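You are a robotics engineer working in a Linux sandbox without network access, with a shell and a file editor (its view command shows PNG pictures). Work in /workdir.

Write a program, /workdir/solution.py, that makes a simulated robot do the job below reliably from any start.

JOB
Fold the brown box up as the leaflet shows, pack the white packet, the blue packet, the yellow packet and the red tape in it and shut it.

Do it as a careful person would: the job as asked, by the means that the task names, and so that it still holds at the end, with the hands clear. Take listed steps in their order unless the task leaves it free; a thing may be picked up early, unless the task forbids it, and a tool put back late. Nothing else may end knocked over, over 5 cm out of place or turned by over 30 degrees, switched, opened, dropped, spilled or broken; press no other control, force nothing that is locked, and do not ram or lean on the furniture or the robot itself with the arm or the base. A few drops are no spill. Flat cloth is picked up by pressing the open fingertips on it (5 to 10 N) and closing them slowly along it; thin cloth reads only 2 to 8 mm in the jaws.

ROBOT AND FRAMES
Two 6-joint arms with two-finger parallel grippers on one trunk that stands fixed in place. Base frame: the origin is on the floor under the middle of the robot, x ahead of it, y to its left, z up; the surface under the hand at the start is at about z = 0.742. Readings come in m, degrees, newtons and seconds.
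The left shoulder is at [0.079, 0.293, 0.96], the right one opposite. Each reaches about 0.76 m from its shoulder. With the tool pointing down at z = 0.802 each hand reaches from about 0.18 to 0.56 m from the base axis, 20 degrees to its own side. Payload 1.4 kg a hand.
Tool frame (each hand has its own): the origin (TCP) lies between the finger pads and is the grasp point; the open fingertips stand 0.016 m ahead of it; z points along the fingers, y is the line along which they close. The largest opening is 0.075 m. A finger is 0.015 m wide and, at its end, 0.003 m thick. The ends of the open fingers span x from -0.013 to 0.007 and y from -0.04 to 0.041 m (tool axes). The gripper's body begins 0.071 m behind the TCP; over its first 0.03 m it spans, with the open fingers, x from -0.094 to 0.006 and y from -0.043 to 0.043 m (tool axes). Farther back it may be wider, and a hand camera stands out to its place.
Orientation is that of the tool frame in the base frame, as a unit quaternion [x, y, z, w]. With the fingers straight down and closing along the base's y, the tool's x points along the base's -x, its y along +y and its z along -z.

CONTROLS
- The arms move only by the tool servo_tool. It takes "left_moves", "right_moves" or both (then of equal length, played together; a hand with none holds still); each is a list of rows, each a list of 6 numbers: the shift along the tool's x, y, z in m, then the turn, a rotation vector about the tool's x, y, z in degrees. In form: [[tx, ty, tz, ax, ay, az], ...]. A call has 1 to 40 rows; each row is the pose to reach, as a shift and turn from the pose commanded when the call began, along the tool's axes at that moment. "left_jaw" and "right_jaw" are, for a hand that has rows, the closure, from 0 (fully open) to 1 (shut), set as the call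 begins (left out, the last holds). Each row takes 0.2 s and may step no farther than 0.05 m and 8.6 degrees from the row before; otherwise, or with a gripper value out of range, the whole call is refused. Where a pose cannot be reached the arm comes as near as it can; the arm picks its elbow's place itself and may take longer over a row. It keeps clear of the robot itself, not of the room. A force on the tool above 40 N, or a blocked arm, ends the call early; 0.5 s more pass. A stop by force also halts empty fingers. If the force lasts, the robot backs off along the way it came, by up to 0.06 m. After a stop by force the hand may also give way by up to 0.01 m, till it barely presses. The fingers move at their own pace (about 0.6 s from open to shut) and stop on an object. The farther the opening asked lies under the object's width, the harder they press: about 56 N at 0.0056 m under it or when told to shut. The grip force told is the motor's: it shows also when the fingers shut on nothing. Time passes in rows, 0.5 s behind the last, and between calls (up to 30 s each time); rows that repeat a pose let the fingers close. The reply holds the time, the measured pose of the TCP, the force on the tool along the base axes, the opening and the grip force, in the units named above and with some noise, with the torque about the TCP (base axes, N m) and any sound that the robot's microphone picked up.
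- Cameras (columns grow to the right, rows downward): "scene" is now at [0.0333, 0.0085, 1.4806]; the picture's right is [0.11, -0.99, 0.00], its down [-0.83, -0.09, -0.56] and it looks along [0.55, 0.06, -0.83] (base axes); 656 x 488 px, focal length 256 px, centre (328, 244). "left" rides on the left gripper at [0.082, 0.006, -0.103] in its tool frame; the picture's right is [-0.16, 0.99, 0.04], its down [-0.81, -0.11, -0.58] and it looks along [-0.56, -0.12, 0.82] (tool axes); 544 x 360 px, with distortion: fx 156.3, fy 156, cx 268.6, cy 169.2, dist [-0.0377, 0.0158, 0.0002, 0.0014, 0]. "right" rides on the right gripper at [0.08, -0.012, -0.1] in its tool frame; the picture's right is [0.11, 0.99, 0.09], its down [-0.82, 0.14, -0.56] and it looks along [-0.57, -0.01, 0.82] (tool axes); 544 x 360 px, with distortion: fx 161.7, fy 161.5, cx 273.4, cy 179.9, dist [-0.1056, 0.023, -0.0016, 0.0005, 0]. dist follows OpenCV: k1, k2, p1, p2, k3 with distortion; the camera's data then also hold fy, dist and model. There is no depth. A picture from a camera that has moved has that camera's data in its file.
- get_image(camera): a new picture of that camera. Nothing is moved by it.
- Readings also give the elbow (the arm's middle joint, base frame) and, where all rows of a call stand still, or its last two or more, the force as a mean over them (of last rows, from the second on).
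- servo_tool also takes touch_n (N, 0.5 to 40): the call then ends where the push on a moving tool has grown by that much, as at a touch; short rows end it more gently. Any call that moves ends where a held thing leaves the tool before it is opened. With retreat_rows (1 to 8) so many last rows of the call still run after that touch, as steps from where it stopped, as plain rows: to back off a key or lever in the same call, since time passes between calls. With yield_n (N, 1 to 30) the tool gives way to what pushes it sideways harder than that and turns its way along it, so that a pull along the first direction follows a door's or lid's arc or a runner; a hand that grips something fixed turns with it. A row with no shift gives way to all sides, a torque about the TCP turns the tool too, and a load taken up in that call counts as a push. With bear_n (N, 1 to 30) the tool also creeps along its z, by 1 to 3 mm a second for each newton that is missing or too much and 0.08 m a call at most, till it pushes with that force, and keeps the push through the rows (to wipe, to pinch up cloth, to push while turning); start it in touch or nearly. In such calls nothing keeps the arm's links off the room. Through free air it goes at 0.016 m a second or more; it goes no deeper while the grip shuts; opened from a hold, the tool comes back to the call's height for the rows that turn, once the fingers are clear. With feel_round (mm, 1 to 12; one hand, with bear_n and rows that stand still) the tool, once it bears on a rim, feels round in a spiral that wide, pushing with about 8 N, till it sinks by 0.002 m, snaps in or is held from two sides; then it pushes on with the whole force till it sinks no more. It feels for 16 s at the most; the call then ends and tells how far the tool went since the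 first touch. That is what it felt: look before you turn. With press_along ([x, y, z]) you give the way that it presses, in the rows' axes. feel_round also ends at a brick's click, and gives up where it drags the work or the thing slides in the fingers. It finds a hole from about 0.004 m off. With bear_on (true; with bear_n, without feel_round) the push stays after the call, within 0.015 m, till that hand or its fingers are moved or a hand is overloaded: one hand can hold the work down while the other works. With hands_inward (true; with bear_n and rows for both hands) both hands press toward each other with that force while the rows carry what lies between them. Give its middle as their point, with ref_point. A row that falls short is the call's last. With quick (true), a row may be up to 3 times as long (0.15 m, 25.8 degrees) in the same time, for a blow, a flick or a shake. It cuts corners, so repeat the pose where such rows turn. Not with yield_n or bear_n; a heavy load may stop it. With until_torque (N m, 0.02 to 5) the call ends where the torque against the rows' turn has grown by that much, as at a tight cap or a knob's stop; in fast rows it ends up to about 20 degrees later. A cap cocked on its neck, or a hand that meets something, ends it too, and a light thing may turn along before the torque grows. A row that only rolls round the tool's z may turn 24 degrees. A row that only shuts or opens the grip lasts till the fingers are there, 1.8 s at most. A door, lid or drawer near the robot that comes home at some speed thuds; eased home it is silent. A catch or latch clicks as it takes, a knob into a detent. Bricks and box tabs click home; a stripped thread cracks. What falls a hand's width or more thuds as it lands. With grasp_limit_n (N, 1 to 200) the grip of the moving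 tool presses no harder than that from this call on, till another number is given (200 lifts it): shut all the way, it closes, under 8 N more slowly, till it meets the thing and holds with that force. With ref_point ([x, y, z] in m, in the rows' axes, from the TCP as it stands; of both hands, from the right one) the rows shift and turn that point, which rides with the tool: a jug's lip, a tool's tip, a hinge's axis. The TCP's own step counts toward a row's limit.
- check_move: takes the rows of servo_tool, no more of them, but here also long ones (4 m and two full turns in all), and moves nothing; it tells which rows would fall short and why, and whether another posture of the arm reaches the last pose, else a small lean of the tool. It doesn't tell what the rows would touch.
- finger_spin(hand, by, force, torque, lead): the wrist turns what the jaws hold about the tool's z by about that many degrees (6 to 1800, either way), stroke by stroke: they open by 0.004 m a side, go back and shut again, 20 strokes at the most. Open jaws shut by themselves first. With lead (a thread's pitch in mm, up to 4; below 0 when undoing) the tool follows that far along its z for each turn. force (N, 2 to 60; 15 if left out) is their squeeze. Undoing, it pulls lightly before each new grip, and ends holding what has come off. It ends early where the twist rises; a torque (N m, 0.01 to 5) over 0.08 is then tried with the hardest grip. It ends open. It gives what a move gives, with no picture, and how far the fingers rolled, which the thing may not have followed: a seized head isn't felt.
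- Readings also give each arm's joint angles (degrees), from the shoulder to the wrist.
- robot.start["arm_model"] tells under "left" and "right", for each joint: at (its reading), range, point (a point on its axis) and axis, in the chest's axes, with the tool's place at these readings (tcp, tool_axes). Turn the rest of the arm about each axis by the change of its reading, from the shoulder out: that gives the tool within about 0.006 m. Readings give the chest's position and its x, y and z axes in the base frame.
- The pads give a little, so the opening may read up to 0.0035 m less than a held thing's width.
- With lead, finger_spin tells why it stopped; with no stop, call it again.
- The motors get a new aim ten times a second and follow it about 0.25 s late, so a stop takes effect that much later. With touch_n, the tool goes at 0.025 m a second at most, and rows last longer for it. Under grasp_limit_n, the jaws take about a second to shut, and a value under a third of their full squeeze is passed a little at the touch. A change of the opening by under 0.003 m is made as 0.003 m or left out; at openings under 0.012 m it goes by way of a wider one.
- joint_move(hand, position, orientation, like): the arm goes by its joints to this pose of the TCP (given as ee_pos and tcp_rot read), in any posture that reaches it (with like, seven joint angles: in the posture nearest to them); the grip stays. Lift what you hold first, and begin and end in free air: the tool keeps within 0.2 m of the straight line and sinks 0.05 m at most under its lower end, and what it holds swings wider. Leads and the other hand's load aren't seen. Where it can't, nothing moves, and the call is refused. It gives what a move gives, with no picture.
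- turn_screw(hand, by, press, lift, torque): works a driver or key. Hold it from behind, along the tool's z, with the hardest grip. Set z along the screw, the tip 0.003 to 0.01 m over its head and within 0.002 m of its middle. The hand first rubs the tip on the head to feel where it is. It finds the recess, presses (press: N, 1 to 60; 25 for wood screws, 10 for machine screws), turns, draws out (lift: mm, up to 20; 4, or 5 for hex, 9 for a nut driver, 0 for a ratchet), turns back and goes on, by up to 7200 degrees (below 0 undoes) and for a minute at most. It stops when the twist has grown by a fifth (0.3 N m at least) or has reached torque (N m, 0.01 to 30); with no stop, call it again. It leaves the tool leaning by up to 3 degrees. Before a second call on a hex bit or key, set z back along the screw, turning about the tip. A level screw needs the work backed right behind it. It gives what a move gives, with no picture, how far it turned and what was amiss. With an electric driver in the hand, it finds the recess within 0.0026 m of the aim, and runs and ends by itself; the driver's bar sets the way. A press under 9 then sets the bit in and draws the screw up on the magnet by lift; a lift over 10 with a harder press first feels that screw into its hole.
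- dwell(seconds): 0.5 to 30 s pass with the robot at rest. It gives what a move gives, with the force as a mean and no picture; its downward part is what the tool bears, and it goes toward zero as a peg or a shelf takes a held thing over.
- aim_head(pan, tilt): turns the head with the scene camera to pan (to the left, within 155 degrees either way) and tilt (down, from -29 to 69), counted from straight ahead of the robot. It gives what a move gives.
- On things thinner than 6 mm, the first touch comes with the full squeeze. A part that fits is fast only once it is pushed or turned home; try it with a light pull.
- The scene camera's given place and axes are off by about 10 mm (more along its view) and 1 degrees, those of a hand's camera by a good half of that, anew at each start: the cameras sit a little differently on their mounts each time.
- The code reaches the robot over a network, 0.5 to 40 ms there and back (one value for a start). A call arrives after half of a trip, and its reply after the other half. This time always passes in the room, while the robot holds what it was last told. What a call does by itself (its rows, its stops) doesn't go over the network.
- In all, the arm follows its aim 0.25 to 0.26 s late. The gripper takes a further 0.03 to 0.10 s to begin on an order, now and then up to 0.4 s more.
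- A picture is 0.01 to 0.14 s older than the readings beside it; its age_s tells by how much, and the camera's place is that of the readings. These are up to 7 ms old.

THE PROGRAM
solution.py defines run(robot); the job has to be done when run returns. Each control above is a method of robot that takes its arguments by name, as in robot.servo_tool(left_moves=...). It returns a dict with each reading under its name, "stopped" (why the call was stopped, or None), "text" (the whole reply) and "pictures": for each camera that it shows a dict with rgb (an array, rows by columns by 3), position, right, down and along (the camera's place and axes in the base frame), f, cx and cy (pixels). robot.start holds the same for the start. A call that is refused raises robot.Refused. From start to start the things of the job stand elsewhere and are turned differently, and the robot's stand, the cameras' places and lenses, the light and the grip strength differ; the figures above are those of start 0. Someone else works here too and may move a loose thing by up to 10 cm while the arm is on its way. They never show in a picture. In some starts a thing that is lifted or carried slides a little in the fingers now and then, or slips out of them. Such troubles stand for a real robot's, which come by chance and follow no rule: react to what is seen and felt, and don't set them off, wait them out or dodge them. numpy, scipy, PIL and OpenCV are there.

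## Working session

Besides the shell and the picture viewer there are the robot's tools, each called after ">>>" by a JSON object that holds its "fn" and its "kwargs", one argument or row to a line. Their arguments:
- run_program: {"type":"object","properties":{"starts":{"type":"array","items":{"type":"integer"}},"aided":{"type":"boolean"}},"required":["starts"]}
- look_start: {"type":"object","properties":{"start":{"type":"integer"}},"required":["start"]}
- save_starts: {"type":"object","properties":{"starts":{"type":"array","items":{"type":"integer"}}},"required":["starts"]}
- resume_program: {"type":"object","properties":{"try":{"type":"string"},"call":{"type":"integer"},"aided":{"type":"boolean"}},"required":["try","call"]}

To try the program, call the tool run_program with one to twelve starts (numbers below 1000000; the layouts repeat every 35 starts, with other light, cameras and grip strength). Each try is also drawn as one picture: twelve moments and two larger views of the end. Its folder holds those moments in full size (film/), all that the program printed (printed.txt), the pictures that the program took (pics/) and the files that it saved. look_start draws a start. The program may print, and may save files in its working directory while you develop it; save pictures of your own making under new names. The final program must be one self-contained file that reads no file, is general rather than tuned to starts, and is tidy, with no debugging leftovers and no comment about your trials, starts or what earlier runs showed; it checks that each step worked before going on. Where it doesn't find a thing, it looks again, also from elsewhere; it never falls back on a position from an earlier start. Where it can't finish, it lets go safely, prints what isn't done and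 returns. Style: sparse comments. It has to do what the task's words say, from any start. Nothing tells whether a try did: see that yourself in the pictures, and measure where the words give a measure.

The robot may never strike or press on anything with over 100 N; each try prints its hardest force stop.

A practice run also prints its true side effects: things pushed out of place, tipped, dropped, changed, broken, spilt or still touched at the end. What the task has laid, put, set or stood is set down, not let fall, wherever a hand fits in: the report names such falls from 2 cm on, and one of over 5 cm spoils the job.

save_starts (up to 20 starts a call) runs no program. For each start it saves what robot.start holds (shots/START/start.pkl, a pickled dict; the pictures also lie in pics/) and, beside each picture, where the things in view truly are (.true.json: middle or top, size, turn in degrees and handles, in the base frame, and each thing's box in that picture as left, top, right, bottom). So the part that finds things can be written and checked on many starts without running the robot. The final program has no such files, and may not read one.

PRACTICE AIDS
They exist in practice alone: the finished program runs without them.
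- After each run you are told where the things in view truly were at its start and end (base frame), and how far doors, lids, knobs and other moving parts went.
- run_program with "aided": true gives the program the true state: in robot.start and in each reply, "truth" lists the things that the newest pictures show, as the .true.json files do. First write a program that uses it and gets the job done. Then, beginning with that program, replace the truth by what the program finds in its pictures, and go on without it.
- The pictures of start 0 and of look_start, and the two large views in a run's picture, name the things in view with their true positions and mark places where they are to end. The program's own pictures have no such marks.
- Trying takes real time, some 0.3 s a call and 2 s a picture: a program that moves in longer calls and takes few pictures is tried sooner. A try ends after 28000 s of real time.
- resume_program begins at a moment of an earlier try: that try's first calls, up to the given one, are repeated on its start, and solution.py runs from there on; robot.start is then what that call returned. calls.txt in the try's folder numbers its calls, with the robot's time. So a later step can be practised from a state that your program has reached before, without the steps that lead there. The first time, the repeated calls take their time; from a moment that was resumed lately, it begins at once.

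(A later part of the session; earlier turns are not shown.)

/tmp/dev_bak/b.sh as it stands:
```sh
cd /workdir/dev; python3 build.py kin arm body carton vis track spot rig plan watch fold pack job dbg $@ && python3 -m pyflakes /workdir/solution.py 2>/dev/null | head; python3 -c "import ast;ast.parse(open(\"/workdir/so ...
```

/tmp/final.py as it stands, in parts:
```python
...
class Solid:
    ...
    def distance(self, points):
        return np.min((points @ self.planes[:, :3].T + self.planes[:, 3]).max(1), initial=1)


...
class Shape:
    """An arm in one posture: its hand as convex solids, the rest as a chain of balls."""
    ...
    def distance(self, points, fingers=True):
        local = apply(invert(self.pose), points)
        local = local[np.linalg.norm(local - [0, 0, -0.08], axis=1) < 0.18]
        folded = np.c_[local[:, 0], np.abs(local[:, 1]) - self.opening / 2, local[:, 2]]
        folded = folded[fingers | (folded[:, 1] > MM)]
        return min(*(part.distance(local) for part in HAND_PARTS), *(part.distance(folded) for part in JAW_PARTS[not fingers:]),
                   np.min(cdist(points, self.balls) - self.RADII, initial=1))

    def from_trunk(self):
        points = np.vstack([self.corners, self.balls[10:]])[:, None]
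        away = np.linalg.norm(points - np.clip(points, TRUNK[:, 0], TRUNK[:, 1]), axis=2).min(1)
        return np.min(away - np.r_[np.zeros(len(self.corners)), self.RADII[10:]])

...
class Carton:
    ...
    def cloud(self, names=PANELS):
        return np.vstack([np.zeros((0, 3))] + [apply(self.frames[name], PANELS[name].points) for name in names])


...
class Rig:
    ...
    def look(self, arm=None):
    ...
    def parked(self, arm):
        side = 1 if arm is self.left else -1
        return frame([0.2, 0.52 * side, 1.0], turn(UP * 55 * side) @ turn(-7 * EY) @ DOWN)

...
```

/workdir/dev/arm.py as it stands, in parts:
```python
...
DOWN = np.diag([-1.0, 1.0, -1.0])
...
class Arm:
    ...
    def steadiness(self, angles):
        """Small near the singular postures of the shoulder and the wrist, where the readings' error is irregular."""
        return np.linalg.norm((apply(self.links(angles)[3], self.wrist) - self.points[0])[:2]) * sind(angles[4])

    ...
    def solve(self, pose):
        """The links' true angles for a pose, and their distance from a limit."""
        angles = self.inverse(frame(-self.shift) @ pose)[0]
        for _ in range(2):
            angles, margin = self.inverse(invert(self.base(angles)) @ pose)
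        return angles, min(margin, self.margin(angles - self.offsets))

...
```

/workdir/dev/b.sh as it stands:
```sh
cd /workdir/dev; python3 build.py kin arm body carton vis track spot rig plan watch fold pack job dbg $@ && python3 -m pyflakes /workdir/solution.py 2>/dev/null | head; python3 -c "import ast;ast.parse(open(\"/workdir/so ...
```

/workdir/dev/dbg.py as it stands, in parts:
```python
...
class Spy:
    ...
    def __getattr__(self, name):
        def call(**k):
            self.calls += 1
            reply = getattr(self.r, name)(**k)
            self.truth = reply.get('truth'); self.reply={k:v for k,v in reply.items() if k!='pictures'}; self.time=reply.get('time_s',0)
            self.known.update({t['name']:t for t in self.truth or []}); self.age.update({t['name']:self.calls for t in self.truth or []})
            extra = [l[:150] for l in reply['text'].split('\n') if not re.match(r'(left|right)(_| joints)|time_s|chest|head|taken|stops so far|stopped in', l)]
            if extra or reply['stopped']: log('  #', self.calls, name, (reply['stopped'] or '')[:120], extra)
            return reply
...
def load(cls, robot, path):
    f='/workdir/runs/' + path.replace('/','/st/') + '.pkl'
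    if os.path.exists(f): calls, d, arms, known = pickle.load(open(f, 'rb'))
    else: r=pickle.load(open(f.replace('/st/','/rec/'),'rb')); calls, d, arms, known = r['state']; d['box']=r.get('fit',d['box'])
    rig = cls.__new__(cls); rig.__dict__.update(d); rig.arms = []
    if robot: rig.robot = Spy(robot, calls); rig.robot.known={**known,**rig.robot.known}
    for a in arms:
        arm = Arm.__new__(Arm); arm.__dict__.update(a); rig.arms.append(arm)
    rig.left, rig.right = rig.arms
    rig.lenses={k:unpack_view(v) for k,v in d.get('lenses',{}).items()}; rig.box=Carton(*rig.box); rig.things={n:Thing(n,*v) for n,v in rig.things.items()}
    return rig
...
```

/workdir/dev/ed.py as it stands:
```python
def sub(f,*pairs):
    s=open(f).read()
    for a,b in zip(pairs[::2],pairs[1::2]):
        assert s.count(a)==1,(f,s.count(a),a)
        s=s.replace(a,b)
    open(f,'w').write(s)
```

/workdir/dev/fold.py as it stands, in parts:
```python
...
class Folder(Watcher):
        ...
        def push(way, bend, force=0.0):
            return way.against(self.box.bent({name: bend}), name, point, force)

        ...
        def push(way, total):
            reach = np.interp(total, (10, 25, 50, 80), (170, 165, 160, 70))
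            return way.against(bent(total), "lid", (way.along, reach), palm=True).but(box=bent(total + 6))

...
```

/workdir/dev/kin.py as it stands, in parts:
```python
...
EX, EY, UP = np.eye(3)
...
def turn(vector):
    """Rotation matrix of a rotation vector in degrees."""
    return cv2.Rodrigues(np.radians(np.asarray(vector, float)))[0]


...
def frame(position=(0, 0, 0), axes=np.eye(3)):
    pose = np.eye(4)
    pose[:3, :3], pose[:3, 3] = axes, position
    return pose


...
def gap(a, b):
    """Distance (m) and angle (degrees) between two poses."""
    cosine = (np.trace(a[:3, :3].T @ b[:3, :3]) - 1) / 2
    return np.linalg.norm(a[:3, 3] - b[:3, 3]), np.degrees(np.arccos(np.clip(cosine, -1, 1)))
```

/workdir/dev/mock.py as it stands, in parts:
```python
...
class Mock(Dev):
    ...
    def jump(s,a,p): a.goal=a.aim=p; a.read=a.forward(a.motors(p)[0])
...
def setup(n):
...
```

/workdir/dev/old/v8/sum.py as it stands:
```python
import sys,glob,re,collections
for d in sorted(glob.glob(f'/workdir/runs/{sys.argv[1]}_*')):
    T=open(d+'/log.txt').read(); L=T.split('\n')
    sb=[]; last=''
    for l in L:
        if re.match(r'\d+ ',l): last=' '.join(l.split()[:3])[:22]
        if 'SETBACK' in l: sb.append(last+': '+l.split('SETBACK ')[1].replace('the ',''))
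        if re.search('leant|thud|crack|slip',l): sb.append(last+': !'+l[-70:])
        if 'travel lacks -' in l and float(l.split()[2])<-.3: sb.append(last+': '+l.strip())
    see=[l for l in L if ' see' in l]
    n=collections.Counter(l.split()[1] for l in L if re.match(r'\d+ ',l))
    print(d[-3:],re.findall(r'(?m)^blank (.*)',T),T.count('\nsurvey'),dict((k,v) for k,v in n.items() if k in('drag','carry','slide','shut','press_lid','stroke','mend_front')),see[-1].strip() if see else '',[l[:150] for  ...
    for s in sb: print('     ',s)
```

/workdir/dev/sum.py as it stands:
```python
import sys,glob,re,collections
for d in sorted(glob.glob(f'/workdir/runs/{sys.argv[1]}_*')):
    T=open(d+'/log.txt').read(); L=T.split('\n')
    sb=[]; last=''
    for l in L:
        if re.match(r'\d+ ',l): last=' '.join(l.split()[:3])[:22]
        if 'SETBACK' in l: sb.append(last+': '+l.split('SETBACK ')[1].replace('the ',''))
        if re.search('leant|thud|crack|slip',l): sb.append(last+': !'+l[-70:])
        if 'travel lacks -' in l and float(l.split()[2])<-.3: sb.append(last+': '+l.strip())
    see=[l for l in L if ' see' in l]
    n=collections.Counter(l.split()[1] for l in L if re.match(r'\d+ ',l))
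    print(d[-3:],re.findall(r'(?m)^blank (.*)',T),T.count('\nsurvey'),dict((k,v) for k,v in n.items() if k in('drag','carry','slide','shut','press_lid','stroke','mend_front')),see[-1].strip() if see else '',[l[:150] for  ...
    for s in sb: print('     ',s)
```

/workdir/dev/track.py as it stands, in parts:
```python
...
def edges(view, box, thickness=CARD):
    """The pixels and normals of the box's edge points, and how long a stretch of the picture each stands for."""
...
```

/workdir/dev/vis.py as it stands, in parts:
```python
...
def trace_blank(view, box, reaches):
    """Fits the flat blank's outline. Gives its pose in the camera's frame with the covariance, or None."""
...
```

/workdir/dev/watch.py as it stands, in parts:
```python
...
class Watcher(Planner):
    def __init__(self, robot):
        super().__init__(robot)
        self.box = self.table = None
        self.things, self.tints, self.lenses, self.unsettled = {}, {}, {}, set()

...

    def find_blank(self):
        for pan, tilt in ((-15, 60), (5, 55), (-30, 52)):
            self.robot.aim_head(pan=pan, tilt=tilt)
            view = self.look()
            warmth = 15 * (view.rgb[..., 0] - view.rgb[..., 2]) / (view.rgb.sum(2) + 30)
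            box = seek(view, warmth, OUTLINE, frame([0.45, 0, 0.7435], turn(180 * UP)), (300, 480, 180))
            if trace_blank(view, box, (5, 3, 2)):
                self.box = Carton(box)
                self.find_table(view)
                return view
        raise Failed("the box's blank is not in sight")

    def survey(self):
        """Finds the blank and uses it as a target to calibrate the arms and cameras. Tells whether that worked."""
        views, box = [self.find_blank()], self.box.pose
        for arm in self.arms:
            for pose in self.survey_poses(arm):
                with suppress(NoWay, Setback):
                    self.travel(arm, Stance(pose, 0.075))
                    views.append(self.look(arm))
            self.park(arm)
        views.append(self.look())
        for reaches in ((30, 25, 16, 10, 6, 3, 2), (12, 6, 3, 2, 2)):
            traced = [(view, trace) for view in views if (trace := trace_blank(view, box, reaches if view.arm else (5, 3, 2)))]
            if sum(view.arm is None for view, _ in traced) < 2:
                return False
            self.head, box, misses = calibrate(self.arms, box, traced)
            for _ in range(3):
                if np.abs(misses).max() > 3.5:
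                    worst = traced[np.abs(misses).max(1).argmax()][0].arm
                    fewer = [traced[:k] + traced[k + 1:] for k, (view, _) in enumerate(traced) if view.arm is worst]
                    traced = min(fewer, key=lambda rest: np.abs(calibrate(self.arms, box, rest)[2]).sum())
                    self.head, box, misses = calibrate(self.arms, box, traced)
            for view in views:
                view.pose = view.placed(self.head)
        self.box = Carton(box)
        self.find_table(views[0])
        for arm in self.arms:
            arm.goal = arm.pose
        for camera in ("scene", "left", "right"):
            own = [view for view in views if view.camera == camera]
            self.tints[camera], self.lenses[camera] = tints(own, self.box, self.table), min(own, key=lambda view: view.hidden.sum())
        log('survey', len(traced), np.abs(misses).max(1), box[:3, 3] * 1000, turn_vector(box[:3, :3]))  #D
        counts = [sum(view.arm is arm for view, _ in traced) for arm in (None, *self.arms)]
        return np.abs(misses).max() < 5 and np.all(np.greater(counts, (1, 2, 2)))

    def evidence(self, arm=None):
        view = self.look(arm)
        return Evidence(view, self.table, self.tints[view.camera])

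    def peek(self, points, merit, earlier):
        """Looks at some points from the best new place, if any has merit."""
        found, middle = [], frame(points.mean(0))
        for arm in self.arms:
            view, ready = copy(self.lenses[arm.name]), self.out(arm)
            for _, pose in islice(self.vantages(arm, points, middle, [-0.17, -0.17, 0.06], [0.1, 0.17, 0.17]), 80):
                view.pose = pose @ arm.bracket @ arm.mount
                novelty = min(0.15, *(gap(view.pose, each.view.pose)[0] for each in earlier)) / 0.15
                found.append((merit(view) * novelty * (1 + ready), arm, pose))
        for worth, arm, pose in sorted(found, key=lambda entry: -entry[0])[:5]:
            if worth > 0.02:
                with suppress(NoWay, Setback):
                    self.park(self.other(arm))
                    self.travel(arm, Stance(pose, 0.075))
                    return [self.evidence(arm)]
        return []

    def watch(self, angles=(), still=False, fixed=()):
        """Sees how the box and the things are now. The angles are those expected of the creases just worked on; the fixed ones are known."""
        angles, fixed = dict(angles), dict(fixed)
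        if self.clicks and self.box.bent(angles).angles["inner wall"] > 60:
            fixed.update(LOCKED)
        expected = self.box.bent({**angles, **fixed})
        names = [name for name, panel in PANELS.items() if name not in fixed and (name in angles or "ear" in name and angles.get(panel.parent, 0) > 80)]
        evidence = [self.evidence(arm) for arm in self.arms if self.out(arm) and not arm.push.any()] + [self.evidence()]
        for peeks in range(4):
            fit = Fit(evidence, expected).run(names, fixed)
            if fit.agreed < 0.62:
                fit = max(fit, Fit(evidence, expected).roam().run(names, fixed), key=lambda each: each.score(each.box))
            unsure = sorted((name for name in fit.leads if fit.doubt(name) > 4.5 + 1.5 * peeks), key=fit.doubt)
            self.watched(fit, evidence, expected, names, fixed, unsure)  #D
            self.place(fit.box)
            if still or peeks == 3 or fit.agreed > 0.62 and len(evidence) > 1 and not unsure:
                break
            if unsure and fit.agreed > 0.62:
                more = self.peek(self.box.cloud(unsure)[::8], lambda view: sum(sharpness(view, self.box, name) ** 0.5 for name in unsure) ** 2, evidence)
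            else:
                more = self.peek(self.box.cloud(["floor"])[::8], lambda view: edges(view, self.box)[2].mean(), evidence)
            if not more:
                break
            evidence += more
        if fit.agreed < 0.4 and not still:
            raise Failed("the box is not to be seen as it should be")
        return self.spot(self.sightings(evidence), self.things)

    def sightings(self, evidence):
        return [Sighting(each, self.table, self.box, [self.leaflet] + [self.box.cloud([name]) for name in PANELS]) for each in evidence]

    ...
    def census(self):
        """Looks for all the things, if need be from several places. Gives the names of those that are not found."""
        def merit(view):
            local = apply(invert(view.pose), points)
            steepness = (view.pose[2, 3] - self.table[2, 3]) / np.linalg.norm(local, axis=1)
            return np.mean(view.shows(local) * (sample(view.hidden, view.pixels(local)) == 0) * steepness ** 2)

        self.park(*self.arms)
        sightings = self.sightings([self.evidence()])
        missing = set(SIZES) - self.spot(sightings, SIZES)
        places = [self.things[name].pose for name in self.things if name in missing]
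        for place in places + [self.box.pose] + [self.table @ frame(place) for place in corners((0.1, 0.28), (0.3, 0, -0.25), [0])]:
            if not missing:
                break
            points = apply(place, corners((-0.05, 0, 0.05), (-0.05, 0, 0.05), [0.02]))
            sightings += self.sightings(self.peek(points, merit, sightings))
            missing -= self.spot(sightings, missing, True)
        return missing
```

```bash
cd /workdir/dev; cat > e_.py <<'EOF'
from ed import sub
sub('watch.py','''    def find_blank(self):
        for pan, tilt in ((-15, 60), (5, 55), (-30, 52)):
            self.robot.aim_head(pan=pan, tilt=tilt)
            view = self.look()
''','''    def outlooks(self):
        """Pictures of the whole table: first by the head's camera, then by the hands'."""
        for pan, tilt in ((-15, 60), (5, 55), (-30, 52)):
            self.robot.aim_head(pan=pan, tilt=tilt)
            yield self.look()
        for arm, y, heading in ((self.right, -0.18, -10), (self.left, -0.03, -30), (self.right, -0.28, -30)):
            self.jump(arm, frame([0.38, y, 1.04], turn(heading * UP) @ turn(-28 * EY) @ DOWN))
            view = self.look(arm)
            self.jump(arm, self.parked(arm))
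            yield view

    def find_blank(self):
        for view in self.outlooks():
''','if trace_blank(view, box, (5, 3, 2)):','if trace_blank(view, box, (8, 5, 3, 2) if view.arm else (5, 3, 2)):',
'''        views, box = [self.find_blank()], self.box.pose
''','''        views, box = [self.find_blank()], self.box.pose
        self.head_sees = views[0].arm is None
''','''        views.append(self.look())
''','''        if self.head_sees:
            views.append(self.look())
''','''            if sum(view.arm is None for view, _ in traced) < 2:''','''            if len(traced) < 6 or sum(view.arm is None for view, _ in traced) < 2 * self.head_sees:''',
'''for camera in ("scene", "left", "right"):''','''for camera in {view.camera for view in views}:''',
'np.all(np.greater(counts, (1, 2, 2)))','np.all(np.greater_equal(counts, (2 * self.head_sees, 3, 3)))',
'novelty = min(0.15, *(gap(view.pose, each.view.pose)[0] for each in earlier)) / 0.15','novelty = min([0.15] + [gap(view.pose, each.view.pose)[0] for each in earlier]) / 0.15',
'''    def watch(self, angles''','''    def overview(self, earlier=()):
        """Looks at the whole box: by the head's camera if that is of use, else by a hand's."""
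        if self.head_sees:
            return [self.evidence()]
        return self.peek(self.box.cloud()[::30], lambda view: np.mean(edges(view, self.box)[2] > 0), earlier)

    def watch(self, angles''',
'''not arm.push.any()] + [self.evidence()]
''','''not arm.push.any()]
        if self.head_sees or not still:
            evidence += self.overview(evidence)
        if not evidence:
            return set()
''','sightings = self.sightings([self.evidence()])','sightings = self.sightings(self.overview())',
'''        self.box = self.table = None
''','''        self.box, self.table, self.head_sees = None, None, True
''')
sub('dbg.py','''            reply = getattr(self.r, name)(**k)
''','''            reply = getattr(self.r, name)(**k)
            if k.get('camera')=='scene' and os.getcwd().split('start')[-1] in open('/workdir/dev/blind.txt').read().split(): reply['pictures']['scene']['rgb']=np.clip(np.asarray(reply['pictures']['scene']['rgb'])*5.,0,255)
''',"rig = cls.__new__(cls); rig.__dict__","rig = cls.__new__(cls); rig.head_sees=True; rig.__dict__")
EOF
python3 e_.py; echo 527 530 > blind.txt; grep -n "lenses\|tints" fold.py pack.py job.py plan.py | cut -c1-120; sed -n 418,443p fold.py; OMP_NUM_THREADS=1 python3 - <<'EOF'
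from mock import *
s=setup(0)
for arm, y, heading in ((s.right, -0.18, -10), (s.left, -0.03, -30), (s.right, -0.28, -30)):
    P=frame([0.38, y, 1.04], turn(heading * UP) @ turn(-28 * EY) @ DOWN); q,m=arm.solve(P); print(q,m,arm.steadiness(q),Shape(arm,q,.075).from_trunk(),(P@arm.bracket)[:3,3]*1000, min(Shape(arm,q,.075).distance(setup(n).leaflet) for n in (16,33,2,32,17,14)))
EOF
```

```text
        if self.box.angles["lid"] > 58 and tuck_in(self.box.angles["flap"]):
            self.go(self.right, *[push(lid, total, 5) for total in (174, 177, 180)], push(lid, 180, 12), speed=0.03, wait=10); self.say('press', self.right)
            self.go(self.right, push(lid, 180), push(lid, 180).shifted(0.004 * (UP + self.box.pose[:3, 1])), lid.path[-1], speed=0.02)
            self.box = bent(180, 87)
        else:
            self.park(self.left)
            self.go(self.right, *[push(lid, total) for total in range(155, 75, -10)], push(lid, 80).backed(0.05))
            self.box = self.box.bent({"back wall": 54, "lid": 44, "flap": 60})
        self.watch({name: self.box.angles[name] for name in COVER}, still=True)
        self.park(self.right)
        self.watch({name: self.box.angles[name] for name in COVER})

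    def press_lid(self):
        """Presses the lid down on the walls."""
        def path(way):
            stance = way.at(way.place, 14)
            return [stance.shifted(0.06 * UP), stance]

        way = first(self.ranked(self.pokes(apply(self.box.pose, [0, -0.06, 0.053])), path, {*PANELS, *SIZES}), "the lid")
        yield way

        self.park(self.other(way.arm))
        self.land(way.arm, *way.path); self.say('pressed', way.arm)
        self.dwell(4)
        self.leave(way.arm, way.path[0])
        self.watch({name: self.box.angles[name] for name in COVER})
[ 25.1   2.   86.7  67.8 105.7  31.8] 20.20806545045012 0.291223643768523 0.16075306008875365 [ 255.6 -169.9 1105. ] 0.29969238113828917
[47.7 29.1 52.  72.  98.2 15.7] 16.007385190994924 0.410625678168127 0.14918347967178605 [ 272.9   39.8 1106.8] 0.3624973876812639
[  8.9  -1.9  90.5  68.9 107.1  35.4] 19.07308511632874 0.27029632488966243 0.15800774943122786 [ 266.5 -227.9 1105. ] 0.2483387239997962
```

```bash
cd /workdir/dev; OMP_NUM_THREADS=1 python3 mock.py 40; bash b.sh aided x2
```

```text
40 11s drags 1 carries 4 slides 0 lacks 0 ok
```

>>> {"fn": "run_program", "kwargs": {
  "starts": [218,527,530,541,558,576,556,542],
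  "aided": true
}}

```text
start 218: the program ran to its end; ended at 2080 s after 902 calls; force stops 2, the hardest at 40 N; side effects: none; picture: runs/112_start218/film.png
truly, at the start (base frame, m): brown box middle [0.487, -0.079, 0.742], turned 177.0 degrees; white packet middle [0.372, 0.233, 0.751], turned -66.0 degrees; brown box inside top [0.487, -0.081, 0.743], turned 177.0 degrees; blue packet middle [0.368, 0.155, 0.751], turned -19.0 degrees; yellow packet middle [0.555, 0.274, 0.75], turned 45.0 degrees; red tape middle [0.577, 0.193, 0.75], turned -51.0 degrees; brown box right side middle [0.37, -0.072, 0.742], turned to 0.0 degrees (shut 90.0, open 0.0); brown box right front ear middle [0.378, 0.05, 0.742], turned to -0.0 degrees (shut 90.0, open 0.0); brown box right back ear middle [0.364, -0.194, 0.742], turned to 0.0 degrees (shut 90.0, open 0.0); large buffing wheel middle [0.311, 0.354, 0.747], turned -104.0 degrees; small buffing wheel middle [0.4, 0.339, 0.747], turned -54.0 degrees; medium buffing wheel middle [0.211, 0.359, 0.747], turned -81.0 degrees; oil bottle middle [0.449, 0.413, 0.778], turned -90.0 degrees; brown box front wall middle [0.495, 0.043, 0.742], turned to -0.0 degrees (shut 90.0, open 0.0); brown box back wall middle [0.48, -0.201, 0.742], turned to -0.0 degrees (shut 90.0, open 0.0); brown box wall top middle [0.496, 0.072, 0.742], turned to -0.0 degrees (shut 90.0, open 0.0)
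truly, at the end (base frame, m): polishing case middle [0.305, 0.602, 0.777], turned -90.0 degrees; large buffing wheel middle [0.311, 0.354, 0.747], turned -104.0 degrees; oil bottle middle [0.449, 0.413, 0.778], turned -90.0 degrees; small buffing wheel middle [0.4, 0.339, 0.747], turned -54.0 degrees; brown polish bar middle [0.519, 0.472, 0.752], turned -114.0 degrees; knurled nut middle [0.518, 0.395, 0.748], turned 133.0 degrees
truly, parts that move: brown box right side turns from 90 (shut) to 0 (open) degrees: 0 at the start, 0 to 139.8 on the way, 89.9 at the end; brown box right front ear turns from 90 (shut) to 0 (open) degrees: -0 at the start, -7.6 to 149.6 on the way, 89.6 at the end; brown box right back ear turns from 90 (shut) to 0 (open) degrees: 0 at the start, -7.9 to 149.9 on the way, 89.5 at the end; brown box front wall turns from 90 (shut) to 0 (open) degrees: -0 at the start, -0.1 to 91.6 on the way, 89.5 at the end; brown box back wall turns from 90 (shut) to 0 (open) degrees: -0 at the start, -0.2 to 90.5 on the way, 87.7 at the end; brown box wall top turns from 90 (shut) to 0 (open) degrees: -0 at the start, -0 to 98.1 on the way, 94.2 at the end; brown box right lid wing turns from 90 (shut) to 0 (open) degrees: 0 at the start, 0 to 162.6 on the way, 95.5 at the end; brown box lid flap turns from 90 (shut) to 0 (open) degrees: 0 at the start, 0 to 102.4 on the way, 85.4 at the end

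start 527: the program ran to its end; ended at 2176 s after 888 calls; force stops 2, the hardest at 44 N; side effects: none; picture: runs/112_start527/film.png
truly, at the start (base frame, m): brown box middle [0.343, -0.131, 0.732], turned 160.0 degrees; white packet middle [0.36, 0.114, 0.742], turned -33.0 degrees; brown box inside top [0.343, -0.133, 0.734], turned 160.0 degrees; blue packet middle [0.575, 0.004, 0.741], turned 15.0 degrees; yellow packet middle [0.488, 0.123, 0.741], turned -110.0 degrees; red tape middle [0.29, 0.138, 0.74], turned 70.0 degrees; small buffing wheel middle [0.37, 0.229, 0.738], turned -90.0 degrees; brown box right side middle [0.233, -0.092, 0.732], turned to 0.0 degrees (shut 90.0, open 0.0); large buffing wheel middle [0.258, 0.269, 0.738], turned -96.0 degrees; oil bottle middle [0.387, 0.294, 0.769], turned -149.0 degrees; brown box right front ear middle [0.275, 0.023, 0.732], turned to -0.0 degrees (shut 90.0, open 0.0); medium buffing wheel middle [0.173, 0.278, 0.738], turned -96.0 degrees; brown box front wall middle [0.385, -0.016, 0.732], turned to -0.0 degrees (shut 90.0, open 0.0); brown box right back ear middle [0.192, -0.206, 0.732], turned to 0.0 degrees (shut 90.0, open 0.0); brown box inner wall middle [0.404, 0.038, 0.732], turned to 0.0 degrees (shut 90.0, open 0.0); knurled nut middle [0.439, 0.277, 0.738], turned 75.0 degrees
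truly, at the end (base frame, m): brown box inside top [0.393, -0.056, 0.734], turned 175.0 degrees; polishing case middle [0.269, 0.507, 0.768], turned -96.0 degrees; large buffing wheel middle [0.258, 0.269, 0.738], turned -96.0 degrees; oil bottle middle [0.387, 0.294, 0.769], turned -149.0 degrees; green polish bar middle [0.49, 0.527, 0.743], turned -94.0 degrees; brown polish bar middle [0.446, 0.364, 0.743], turned -48.0 degrees; white polish bar middle [0.5, 0.46, 0.743], turned -107.0 degrees; small buffing wheel middle [0.37, 0.229, 0.738], turned -90.0 degrees; knurled nut middle [0.439, 0.277, 0.738], turned 75.0 degrees
truly, parts that move: brown box right side turns from 90 (shut) to 0 (open) degrees: 0 at the start, 0 to 148.8 on the way, 90.1 at the end; brown box right front ear turns from 90 (shut) to 0 (open) degrees: -0 at the start, -29 to 152.6 on the way, 89.6 at the end; brown box front wall turns from 90 (shut) to 0 (open) degrees: -0 at the start, -1.1 to 90.7 on the way, 89.5 at the end; brown box right back ear turns from 90 (shut) to 0 (open) degrees: 0 at the start, -29.4 to 154.1 on the way, 89.5 at the end; brown box inner wall turns from 90 (shut) to 0 (open) degrees: 0 at the start, -0.9 to 109.2 on the way, 85 at the end; brown box wall top turns from 90 (shut) to 0 (open) degrees: -0 at the start, -0 to 98.1 on the way, 94.3 at the end; brown box back wall turns from 90 (shut) to 0 (open) degrees: -0 at the start, -0.2 to 90.5 on the way, 87.7 at the end; brown box left side turns from 90 (shut) to 0 (open) degrees: 0 at the start, 0 to 146.8 on the way, 89.7 at the end

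start 530: the program ran to its end; ended at 2331 s after 979 calls; force stops 1, the hardest at 40 N; side effects: none; picture: runs/112_start530/film.png
truly, at the start (base frame, m): brown box middle [0.421, -0.077, 0.745], turned 163.0 degrees; white packet middle [0.515, 0.177, 0.754], turned 179.0 degrees; brown box inside top [0.42, -0.079, 0.746], turned 163.0 degrees; blue packet middle [0.367, 0.182, 0.754], turned -46.0 degrees; yellow packet middle [0.616, 0.233, 0.753], turned 89.0 degrees; red tape middle [0.442, 0.253, 0.753], turned -165.0 degrees; large buffing wheel middle [0.293, 0.37, 0.75], turned -107.0 degrees; small buffing wheel middle [0.36, 0.387, 0.75], turned -89.0 degrees; knurled nut middle [0.425, 0.366, 0.751], turned 128.0 degrees; medium buffing wheel middle [0.219, 0.392, 0.75], turned -52.0 degrees; brown box right side middle [0.309, -0.043, 0.745], turned to 0.0 degrees (shut 90.0, open 0.0); brown box right back ear middle [0.273, -0.16, 0.745], turned to 0.0 degrees (shut 90.0, open 0.0); brown box right front ear middle [0.344, 0.074, 0.745], turned to -0.0 degrees (shut 90.0, open 0.0); brown box back wall middle [0.385, -0.194, 0.745], turned to -0.0 degrees (shut 90.0, open 0.0); brown box inner wall middle [0.473, 0.094, 0.745], turned to -0.0 degrees (shut 90.0, open 0.0); brown box wall top middle [0.465, 0.067, 0.745], turned to -0.0 degrees (shut 90.0, open 0.0)
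truly, at the end (base frame, m): brown box middle [0.405, 0.095, 0.745], turned -176.0 degrees; white packet middle [0.363, 0.119, 0.757], turned -86.0 degrees; brown box inside top [0.405, 0.093, 0.746], turned -176.0 degrees; blue packet middle [0.368, 0.049, 0.757], turned -86.0 degrees; yellow packet middle [0.438, 0.045, 0.756], turned 4.0 degrees; red tape middle [0.438, 0.13, 0.756], turned 45.0 degrees; polishing case middle [0.26, 0.623, 0.78], turned -89.0 degrees; large buffing wheel middle [0.293, 0.37, 0.75], turned -107.0 degrees; small buffing wheel middle [0.36, 0.387, 0.75], turned -89.0 degrees; brown polish bar middle [0.429, 0.534, 0.755], turned -73.0 degrees; white polish bar middle [0.436, 0.609, 0.755], turned -87.0 degrees; knurled nut middle [0.425, 0.368, 0.751], turned 129.0 degrees; oil bottle middle [0.489, 0.484, 0.781], turned -69.0 degrees; brown box wall top middle [0.399, 0.188, 0.795], turned to 94.3 degrees (shut 90.0, open 0.0); battery cell middle [0.405, -0.832, 0.782], turned 91.0 degrees; battery cell middle [0.318, -0.878, 0.782], turned 91.0 degrees
truly, parts that move: brown box right side turns from 90 (shut) to 0 (open) degrees: 0 at the start, 0 to 146.5 on the way, 90.2 at the end; brown box right back ear turns from 90 (shut) to 0 (open) degrees: 0 at the start, -23.5 to 156.7 on the way, 92.5 at the end; brown box right front ear turns from 90 (shut) to 0 (open) degrees: -0 at the start, -23.2 to 149.7 on the way, 89.6 at the end; brown box back wall turns from 90 (shut) to 0 (open) degrees: -0 at the start, -0.5 to 90.5 on the way, 52.7 at the end; brown box inner wall turns from 90 (shut) to 0 (open) degrees: -0 at the start, -0 to 109.4 on the way, 84.8 at the end; brown box wall top turns from 90 (shut) to 0 (open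) degrees: -0 at the start, -0.1 to 98.1 on the way, 94.3 at the end; brown box right lid wing turns from 90 (shut) to 0 (open) degrees: 0 at the start, 0 to 162.1 on the way, 94.6 at the end; brown box front wall turns from 90 (shut) to 0 (open) degrees: -0 at the start, -0.1 to 90.6 on the way, 89.5 at the end
Not done: shut it (the lid doesn't stay shut).

start 541: the program ran to its end; ended at 1765 s after 787 calls; force stops 2, the hardest at 40 N; side effects: none; picture: runs/112_start541/film.png
truly, at the start (base frame, m): brown box middle [0.315, -0.138, 0.736], turned 146.0 degrees; white packet middle [0.426, 0.205, 0.746], turned -108.0 degrees; brown box inside top [0.314, -0.14, 0.738], turned 146.0 degrees; blue packet middle [0.469, 0.127, 0.745], turned -112.0 degrees; yellow packet middle [0.369, 0.112, 0.745], turned 29.0 degrees; red tape middle [0.547, 0.008, 0.744], turned 51.0 degrees; brown box front wall middle [0.384, -0.037, 0.736], turned to -0.0 degrees (shut 90.0, open 0.0); brown box right side middle [0.218, -0.072, 0.736], turned to 0.0 degrees (shut 90.0, open 0.0); brown box wall top middle [0.4, -0.014, 0.736], turned to -0.0 degrees (shut 90.0, open 0.0); brown box right front ear middle [0.287, 0.029, 0.736], turned to -0.0 degrees (shut 90.0, open 0.0); brown box inner wall middle [0.416, 0.01, 0.736], turned to 0.0 degrees (shut 90.0, open 0.0); brown box left side middle [0.411, -0.204, 0.736], turned to 0.0 degrees (shut 90.0, open 0.0); brown box left front ear middle [0.48, -0.103, 0.736], turned to -0.0 degrees (shut 90.0, open 0.0); brown box back wall middle [0.246, -0.239, 0.736], turned to -0.0 degrees (shut 90.0, open 0.0); brown box right back ear middle [0.149, -0.173, 0.736], turned to 0.0 degrees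 (shut 90.0, open 0.0); brown box left back ear middle [0.343, -0.305, 0.736], turned to 0.0 degrees (shut 90.0, open 0.0)
truly, at the end (base frame, m): brown box middle [0.452, 0.049, 0.736], turned 150.0 degrees; white packet middle [0.221, -0.063, 0.746], turned 139.0 degrees; brown box inside top [0.451, 0.047, 0.738], turned 150.0 degrees; blue packet middle [0.427, 0.085, 0.748], turned 150.0 degrees; yellow packet middle [0.278, -0.199, 0.745], turned 142.0 degrees; red tape middle [0.335, -0.245, 0.744], turned -72.0 degrees; medium buffing wheel middle [0.418, 0.386, 0.742], turned -97.0 degrees; brown box lid flap middle [0.328, -0.166, 0.931], turned to 52.5 degrees (shut 90.0, open 0.0); box leaflet middle [0.516, -0.335, 0.868], turned -128.0 degrees; large buffing wheel middle [0.475, 0.294, 0.742], turned -151.0 degrees
truly, parts that move: brown box front wall turns from 90 (shut) to 0 (open) degrees: -0 at the start, -0.3 to 90.7 on the way, 89.5 at the end; brown box right side turns from 90 (shut) to 0 (open) degrees: 0 at the start, 0 to 143.5 on the way, 89.8 at the end; brown box wall top turns from 90 (shut) to 0 (open) degrees: -0 at the start, -0.2 to 98 on the way, 93.7 at the end; brown box right front ear turns from 90 (shut) to 0 (open) degrees: -0 at the start, -16 to 154.4 on the way, 89.6 at the end; brown box inner wall turns from 90 (shut) to 0 (open) degrees: 0 at the start, -1.5 to 108 on the way, 85.4 at the end; brown box left side turns from 90 (shut) to 0 (open) degrees: 0 at the start, 0 to 142 on the way, 89.6 at the end; brown box left front ear turns from 90 (shut) to 0 (open) degrees: -0 at the start, -12.3 to 149.7 on the way, 89.6 at the end; brown box back wall turns from 90 (shut) to 0 (open) degrees: -0 at the start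, -0.3 to 90.6 on the way, 39.6 at the end
Not done: pack it, shut it (no hand gets at the red tape or the white packet or the yellow packet).

start 558: the program ran to its end; ended at 1881 s after 833 calls; force stops 0; side effects: none; picture: runs/112_start558/film.png
truly, at the start (base frame, m): brown box middle [0.337, -0.055, 0.748], turned 137.0 degrees; white packet middle [0.511, 0.249, 0.757], turned 27.0 degrees; brown box inside top [0.336, -0.056, 0.749], turned 137.0 degrees; blue packet middle [0.705, -0.054, 0.757], turned -91.0 degrees; yellow packet middle [0.588, -0.039, 0.756], turned -139.0 degrees; red tape middle [0.555, 0.074, 0.756], turned 147.0 degrees; brown box right front ear middle [0.335, 0.115, 0.748], turned to -0.0 degrees (shut 90.0, open 0.0); brown box back wall middle [0.253, -0.144, 0.748], turned to -0.0 degrees (shut 90.0, open 0.0); brown box right side middle [0.251, 0.025, 0.748], turned to -0.0 degrees (shut 90.0, open 0.0); brown box left back ear middle [0.339, -0.224, 0.748], turned to 0.0 degrees (shut 90.0, open 0.0); brown box left side middle [0.422, -0.135, 0.748], turned to 0.0 degrees (shut 90.0, open 0.0); brown box front wall middle [0.42, 0.035, 0.748], turned to -0.0 degrees (shut 90.0, open 0.0); brown box wall top middle [0.44, 0.056, 0.748], turned to -0.0 degrees (shut 90.0, open 0.0); brown box right back ear middle [0.168, -0.064, 0.748], turned to 0.0 degrees (shut 90.0, open 0.0); brown box inner wall middle [0.459, 0.076, 0.748], turned to 0.0 degrees (shut 90.0, open 0.0); brown box lid middle [0.173, -0.23, 0.748], turned to 0.0 degrees (shut 90.0, open 0.0)
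truly, at the end (base frame, m): medium buffing wheel middle [0.456, 0.418, 0.753], turned -125.0 degrees; battery cell middle [-0.112, -0.696, 0.785], turned 50.0 degrees; battery cell middle [-0.145, -0.667, 0.785], turned 50.0 degrees; large buffing wheel middle [0.529, 0.358, 0.753], turned -140.0 degrees
truly, parts that move: brown box right front ear turns from 90 (shut) to 0 (open) degrees: -0 at the start, -22.3 to 151.6 on the way, 89.6 at the end; brown box back wall turns from 90 (shut) to 0 (open) degrees: -0 at the start, -0.2 to 90.5 on the way, 87.7 at the end; brown box right side turns from 90 (shut) to 0 (open) degrees: -0 at the start, -0 to 146.2 on the way, 89.9 at the end; brown box left back ear turns from 90 (shut) to 0 (open) degrees: 0 at the start, -31.1 to 149.6 on the way, 89.5 at the end; brown box left side turns from 90 (shut) to 0 (open) degrees: 0 at the start, 0 to 149.1 on the way, 89.8 at the end; brown box front wall turns from 90 (shut) to 0 (open) degrees: -0 at the start, -0.6 to 90.6 on the way, 89.5 at the end; brown box wall top turns from 90 (shut) to 0 (open) degrees: -0 at the start, -0.1 to 97.8 on the way, 93.1 at the end; brown box right back ear turns from 90 (shut) to 0 (open) degrees: 0 at the start, -22.6 to 158 on the way, 89.5 at the end

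start 576: the program ran to its end; ended at 2543 s after 1106 calls; force stops 2, the hardest at 40 N; side effects: polish wheel large was pushed out of place; picture: runs/112_start576/film.png
truly, at the start (base frame, m): brown box middle [0.315, -0.138, 0.736], turned 146.0 degrees; white packet middle [0.426, 0.205, 0.746], turned -108.0 degrees; brown box inside top [0.314, -0.14, 0.738], turned 146.0 degrees; blue packet middle [0.469, 0.127, 0.745], turned -112.0 degrees; yellow packet middle [0.369, 0.112, 0.745], turned 29.0 degrees; red tape middle [0.547, 0.008, 0.744], turned 51.0 degrees; brown box front wall middle [0.384, -0.037, 0.736], turned to -0.0 degrees (shut 90.0, open 0.0); brown box right side middle [0.218, -0.072, 0.736], turned to 0.0 degrees (shut 90.0, open 0.0); brown box wall top middle [0.4, -0.014, 0.736], turned to -0.0 degrees (shut 90.0, open 0.0); brown box right front ear middle [0.287, 0.029, 0.736], turned to -0.0 degrees (shut 90.0, open 0.0); brown box left side middle [0.411, -0.204, 0.736], turned to 0.0 degrees (shut 90.0, open 0.0); brown box inner wall middle [0.416, 0.01, 0.736], turned to 0.0 degrees (shut 90.0, open 0.0); brown box back wall middle [0.246, -0.239, 0.736], turned to -0.0 degrees (shut 90.0, open 0.0); brown box left front ear middle [0.48, -0.103, 0.736], turned to -0.0 degrees (shut 90.0, open 0.0); brown box right back ear middle [0.149, -0.173, 0.736], turned to 0.0 degrees (shut 90.0, open 0.0); brown box left back ear middle [0.343, -0.305, 0.736], turned to 0.0 degrees (shut 90.0, open 0.0)
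truly, at the end (base frame, m): brown box middle [0.463, 0.263, 0.736], turned 170.0 degrees; white packet middle [0.437, 0.239, 0.749], turned -2.0 degrees; brown box inside top [0.463, 0.262, 0.738], turned 170.0 degrees; blue packet middle [0.483, 0.286, 0.759], turned -100.0 degrees; yellow packet middle [0.423, 0.301, 0.748], turned 80.0 degrees; red tape middle [0.501, 0.232, 0.747], turned 54.0 degrees; brown box right front ear middle [0.419, 0.366, 0.762], turned to 89.6 degrees (shut 90.0, open 0.0); medium buffing wheel middle [0.422, 0.393, 0.742], turned -90.0 degrees; brown box right side middle [0.373, 0.28, 0.762], turned to 89.9 degrees (shut 90.0, open 0.0); brown box wall top middle [0.48, 0.355, 0.787], turned to 94.1 degrees (shut 90.0, open 0.0); brown box right lid wing middle [0.362, 0.186, 0.849], turned to 94.8 degrees (shut 90.0, open 0.0); brown box front wall middle [0.48, 0.359, 0.762], turned to 89.5 degrees (shut 90.0, open 0.0); brown box inner wall middle [0.479, 0.352, 0.762], turned to 85.1 degrees (shut 90.0, open 0.0); box leaflet middle [0.516, -0.335, 0.868], turned -128.0 degrees; brown box lid flap middle [0.45, 0.192, 0.952], turned to 35.7 degrees (shut 90.0, open 0.0); large buffing wheel middle [0.493, 0.385, 0.742], turned -153.0 degrees
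truly, parts that move: brown box front wall turns from 90 (shut) to 0 (open) degrees: -0 at the start, -0.4 to 90.5 on the way, 89.5 at the end; brown box right side turns from 90 (shut) to 0 (open) degrees: 0 at the start, 0 to 149.1 on the way, 89.9 at the end; brown box wall top turns from 90 (shut) to 0 (open) degrees: -0 at the start, -0.1 to 98 on the way, 94.1 at the end; brown box right front ear turns from 90 (shut) to 0 (open) degrees: -0 at the start, -30.7 to 148.2 on the way, 89.6 at the end; brown box left side turns from 90 (shut) to 0 (open) degrees: 0 at the start, 0 to 144.4 on the way, 89.7 at the end; brown box inner wall turns from 90 (shut) to 0 (open) degrees: 0 at the start, 0 to 109.1 on the way, 85.1 at the end; brown box back wall turns from 90 (shut) to 0 (open) degrees: -0 at the start, -0.2 to 60.5 on the way, 31.4 at the end; brown box left front ear turns from 90 (shut) to 0 (open) degrees: -0 at the start, -18.4 to 151.2 on the way, 89.6 at the end
Not done: shut it (the lid doesn't stay shut).

start 556: the program ran to its end; ended at 1646 s after 766 calls; force stops 0; side effects: none; picture: runs/112_start556/film.png
truly, at the start (base frame, m): brown box middle [0.369, -0.142, 0.739], turned 179.0 degrees; white packet middle [0.291, 0.138, 0.748], turned 76.0 degrees; brown box inside top [0.369, -0.144, 0.74], turned 179.0 degrees; blue packet middle [0.643, 0.164, 0.748], turned -36.0 degrees; yellow packet middle [0.46, 0.133, 0.747], turned 175.0 degrees; red tape middle [0.373, 0.184, 0.747], turned -1.0 degrees; small buffing wheel middle [0.4, 0.292, 0.744], turned -64.0 degrees; oil bottle middle [0.451, 0.361, 0.775], turned -153.0 degrees; knurled nut middle [0.473, 0.304, 0.745], turned 144.0 degrees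; brown box back wall middle [0.367, -0.264, 0.739], turned to -0.0 degrees (shut 90.0, open 0.0); brown box right side middle [0.252, -0.14, 0.739], turned to 0.0 degrees (shut 90.0, open 0.0); brown box left side middle [0.487, -0.144, 0.739], turned to 0.0 degrees (shut 90.0, open 0.0); large buffing wheel middle [0.273, 0.307, 0.744], turned -81.0 degrees; brown box front wall middle [0.372, -0.02, 0.739], turned to -0.0 degrees (shut 90.0, open 0.0); brown box right back ear middle [0.25, -0.262, 0.739], turned to 0.0 degrees (shut 90.0, open 0.0); brown box wall top middle [0.372, 0.009, 0.739], turned to -0.0 degrees (shut 90.0, open 0.0)
truly, at the end (base frame, m): brown box middle [0.401, -0.031, 0.739], turned -178.0 degrees; polishing case middle [0.266, 0.56, 0.774], turned -94.0 degrees; medium buffing wheel middle [0.178, 0.329, 0.744], turned -94.0 degrees; large buffing wheel middle [0.273, 0.307, 0.744], turned -81.0 degrees; white polish bar middle [0.439, 0.529, 0.749], turned -92.0 degrees; oil bottle middle [0.451, 0.361, 0.775], turned -153.0 degrees; green polish bar middle [0.45, 0.653, 0.749], turned -64.0 degrees; brown polish bar middle [0.487, 0.453, 0.749], turned -46.0 degrees; wax tin middle [0.438, 0.72, 0.75], turned -76.0 degrees; small buffing wheel middle [0.4, 0.292, 0.744], turned -64.0 degrees; knurled nut middle [0.473, 0.304, 0.745], turned 144.0 degrees
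truly, parts that move: brown box back wall turns from 90 (shut) to 0 (open) degrees: -0 at the start, -0.6 to 90.5 on the way, 87.7 at the end; brown box right side turns from 90 (shut) to 0 (open) degrees: 0 at the start, 0 to 147.3 on the way, 89.9 at the end; brown box left side turns from 90 (shut) to 0 (open) degrees: 0 at the start, 0 to 145.7 on the way, 89.7 at the end; brown box front wall turns from 90 (shut) to 0 (open) degrees: -0 at the start, -0.1 to 91.4 on the way, 89.5 at the end; brown box right back ear turns from 90 (shut) to 0 (open) degrees: 0 at the start, -26.2 to 151.2 on the way, 89.5 at the end; brown box wall top turns from 90 (shut) to 0 (open) degrees: -0 at the start, -1.3 to 98.2 on the way, 94.4 at the end; brown box left back ear turns from 90 (shut) to 0 (open) degrees: 0 at the start, -21.6 to 149.9 on the way, 89.5 at the end; brown box right front ear turns from 90 (shut) to 0 (open) degrees: -0 at the start, -25.8 to 154.3 on the way, 89.6 at the end

start 542: the program ran to its end; ended at 1844 s after 851 calls; force stops 0; side effects: none; picture: runs/112_start542/film.png
truly, at the start (base frame, m): brown box middle [0.442, -0.321, 0.741], turned 169.0 degrees; white packet middle [0.45, -0.027, 0.751], turned -26.0 degrees; brown box inside top [0.442, -0.322, 0.743], turned 169.0 degrees; blue packet middle [0.354, -0.093, 0.75], turned 155.0 degrees; yellow packet middle [0.538, 0.043, 0.75], turned -180.0 degrees; red tape middle [0.664, -0.023, 0.749], turned -11.0 degrees; polishing case middle [0.345, 0.413, 0.777], turned -94.0 degrees; brown box right side middle [0.327, -0.299, 0.741], turned to 0.0 degrees (shut 90.0, open 0.0); brown box right front ear middle [0.35, -0.178, 0.741], turned to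 -0.0 degrees (shut 90.0, open 0.0); brown box right back ear middle [0.304, -0.418, 0.741], turned to 0.0 degrees (shut 90.0, open 0.0); brown box front wall middle [0.465, -0.201, 0.741], turned to -0.0 degrees (shut 90.0, open 0.0); brown box wall top middle [0.47, -0.172, 0.741], turned to -0.0 degrees (shut 90.0, open 0.0); white polish bar middle [0.519, 0.384, 0.752], turned -92.0 degrees; oil bottle middle [0.486, 0.246, 0.778], turned -56.0 degrees; brown box back wall middle [0.419, -0.441, 0.741], turned to -0.0 degrees (shut 90.0, open 0.0); brown box inner wall middle [0.475, -0.144, 0.741], turned to 0.0 degrees (shut 90.0, open 0.0)
truly, at the end (base frame, m): brown box middle [0.408, -0.093, 0.741], turned 169.0 degrees; brown box inside top [0.408, -0.095, 0.743], turned 169.0 degrees; polishing case middle [0.345, 0.413, 0.777], turned -94.0 degrees; white polish bar middle [0.519, 0.384, 0.752], turned -92.0 degrees; wax tin middle [0.552, 0.541, 0.753], turned -34.0 degrees; green polish bar middle [0.553, 0.466, 0.752], turned -67.0 degrees; medium buffing wheel middle [0.257, 0.17, 0.747], turned -70.0 degrees
truly, parts that move: brown box right side turns from 90 (shut) to 0 (open) degrees: 0 at the start, 0 to 147.2 on the way, 90 at the end; brown box right front ear turns from 90 (shut) to 0 (open) degrees: -0 at the start, -25.2 to 150.9 on the way, 89.6 at the end; brown box right back ear turns from 90 (shut) to 0 (open) degrees: 0 at the start, -25.6 to 155.1 on the way, 89.5 at the end; brown box front wall turns from 90 (shut) to 0 (open) degrees: -0 at the start, -0.3 to 90.6 on the way, 89.5 at the end; brown box wall top turns from 90 (shut) to 0 (open) degrees: -0 at the start, -0 to 98.1 on the way, 94.1 at the end; brown box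 back wall turns from 90 (shut) to 0 (open) degrees: -0 at the start, -0.4 to 90.5 on the way, 87.7 at the end; brown box inner wall turns from 90 (shut) to 0 (open) degrees: 0 at the start, 0 to 109.7 on the way, 85.1 at the end; brown box right lid wing turns from 90 (shut) to 0 (open) degrees: 0 at the start, 0 to 163.6 on the way, 96.1 at the end
```

```bash
cd /workdir/dev; python3 sum.py 112
```

```text
218 [] 1 {'stroke': 24, 'drag': 3, 'carry': 4, 'shut': 1} 900 see2 0.77 bw=91 lid=90/94 flap=71/85! ['DONE 902 2079.9'] 
      74 stroke right: right hand was stopped
      92 stroke right: right hand was stopped
      426 roll_front l(0,0,-: inner wall jams
527 [] 1 {'stroke': 24, 'drag': 6, 'carry': 4, 'shut': 1} 887 see3 0.83 bw=92/88 lid=89/94 flap=106/85!?32 ['DONE 888 2176.0'] 
      162 stroke right: left hand was stopped
      181 stroke right: left hand was stopped
530 [] 1 {'stroke': 23, 'drag': 3, 'carry': 4, 'shut': 8} 975 see2 0.75 bw=57 lid=51/54 flap=47/47 Lw=112/96! ['END 975 Failed("the lid doesn\'t stay shut") {} [(\'work\', 2387), (\'close\', 2380)]', 'DONE 979 2330.9'] Not done: shut it (the lid doesn't stay shut).

      116 stroke right: right hand was stopped
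541 [] 1 {'stroke': 20, 'drag': 6, 'carry': 8, 'slide': 1} 785 see2 0.77 ["END 787 Failed('no hand gets at the red tape or the white packet or the yellow packet') {'reach': 341320, 'things': 312591, 'leaflet': 1112, 'plate': ", 'DONE 787 0'] Not done: pack it, shut it (no hand gets at the red tape or the white packet or the yellow packet).

      60 stroke left: right hand was stopped
      113 stroke left: right hand was stopped
542 [] 1 {'stroke': 17, 'carry': 10, 'drag': 5, 'slide': 5, 'shut': 1} 850 see3 0.80 bw=91/88 lid=90/94 flap=71/85! ['DONE 851 1844.4'] 
      682 carry red: red tape is not carried off
      747 slide yellow: yellow packet doesn't follow finger
556 [] 1 {'stroke': 24, 'drag': 4, 'carry': 5, 'shut': 1} 765 see2 0.76 bw=94/88 lid=88/94 flap=107/85!?32 Rw=84/95! ['DONE 766 1646.3'] 
558 [] 1 {'stroke': 18, 'drag': 6, 'carry': 7, 'slide': 4, 'shut': 1} 832 see2 0.79 bw=91/88 lid=90/94 flap=102/85! ['DONE 833 1881.0'] 
      270 carry red: red tape is not carried off
576 [] 1 {'stroke': 22, 'drag': 9, 'carry': 8, 'slide': 2, 'shut': 8} 1102 see2 0.66 bw=35 lid=71/75 flap=37/36 ['END 1102 Failed("the lid doesn\'t stay shut") {} [(\'work\', 2387), (\'close\', 2380)]', 'DONE 1106 2542.8'] Not done: shut it (the lid doesn't stay shut).

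      53 stroke left: right hand was stopped
      144 stroke right: right hand was stopped
```

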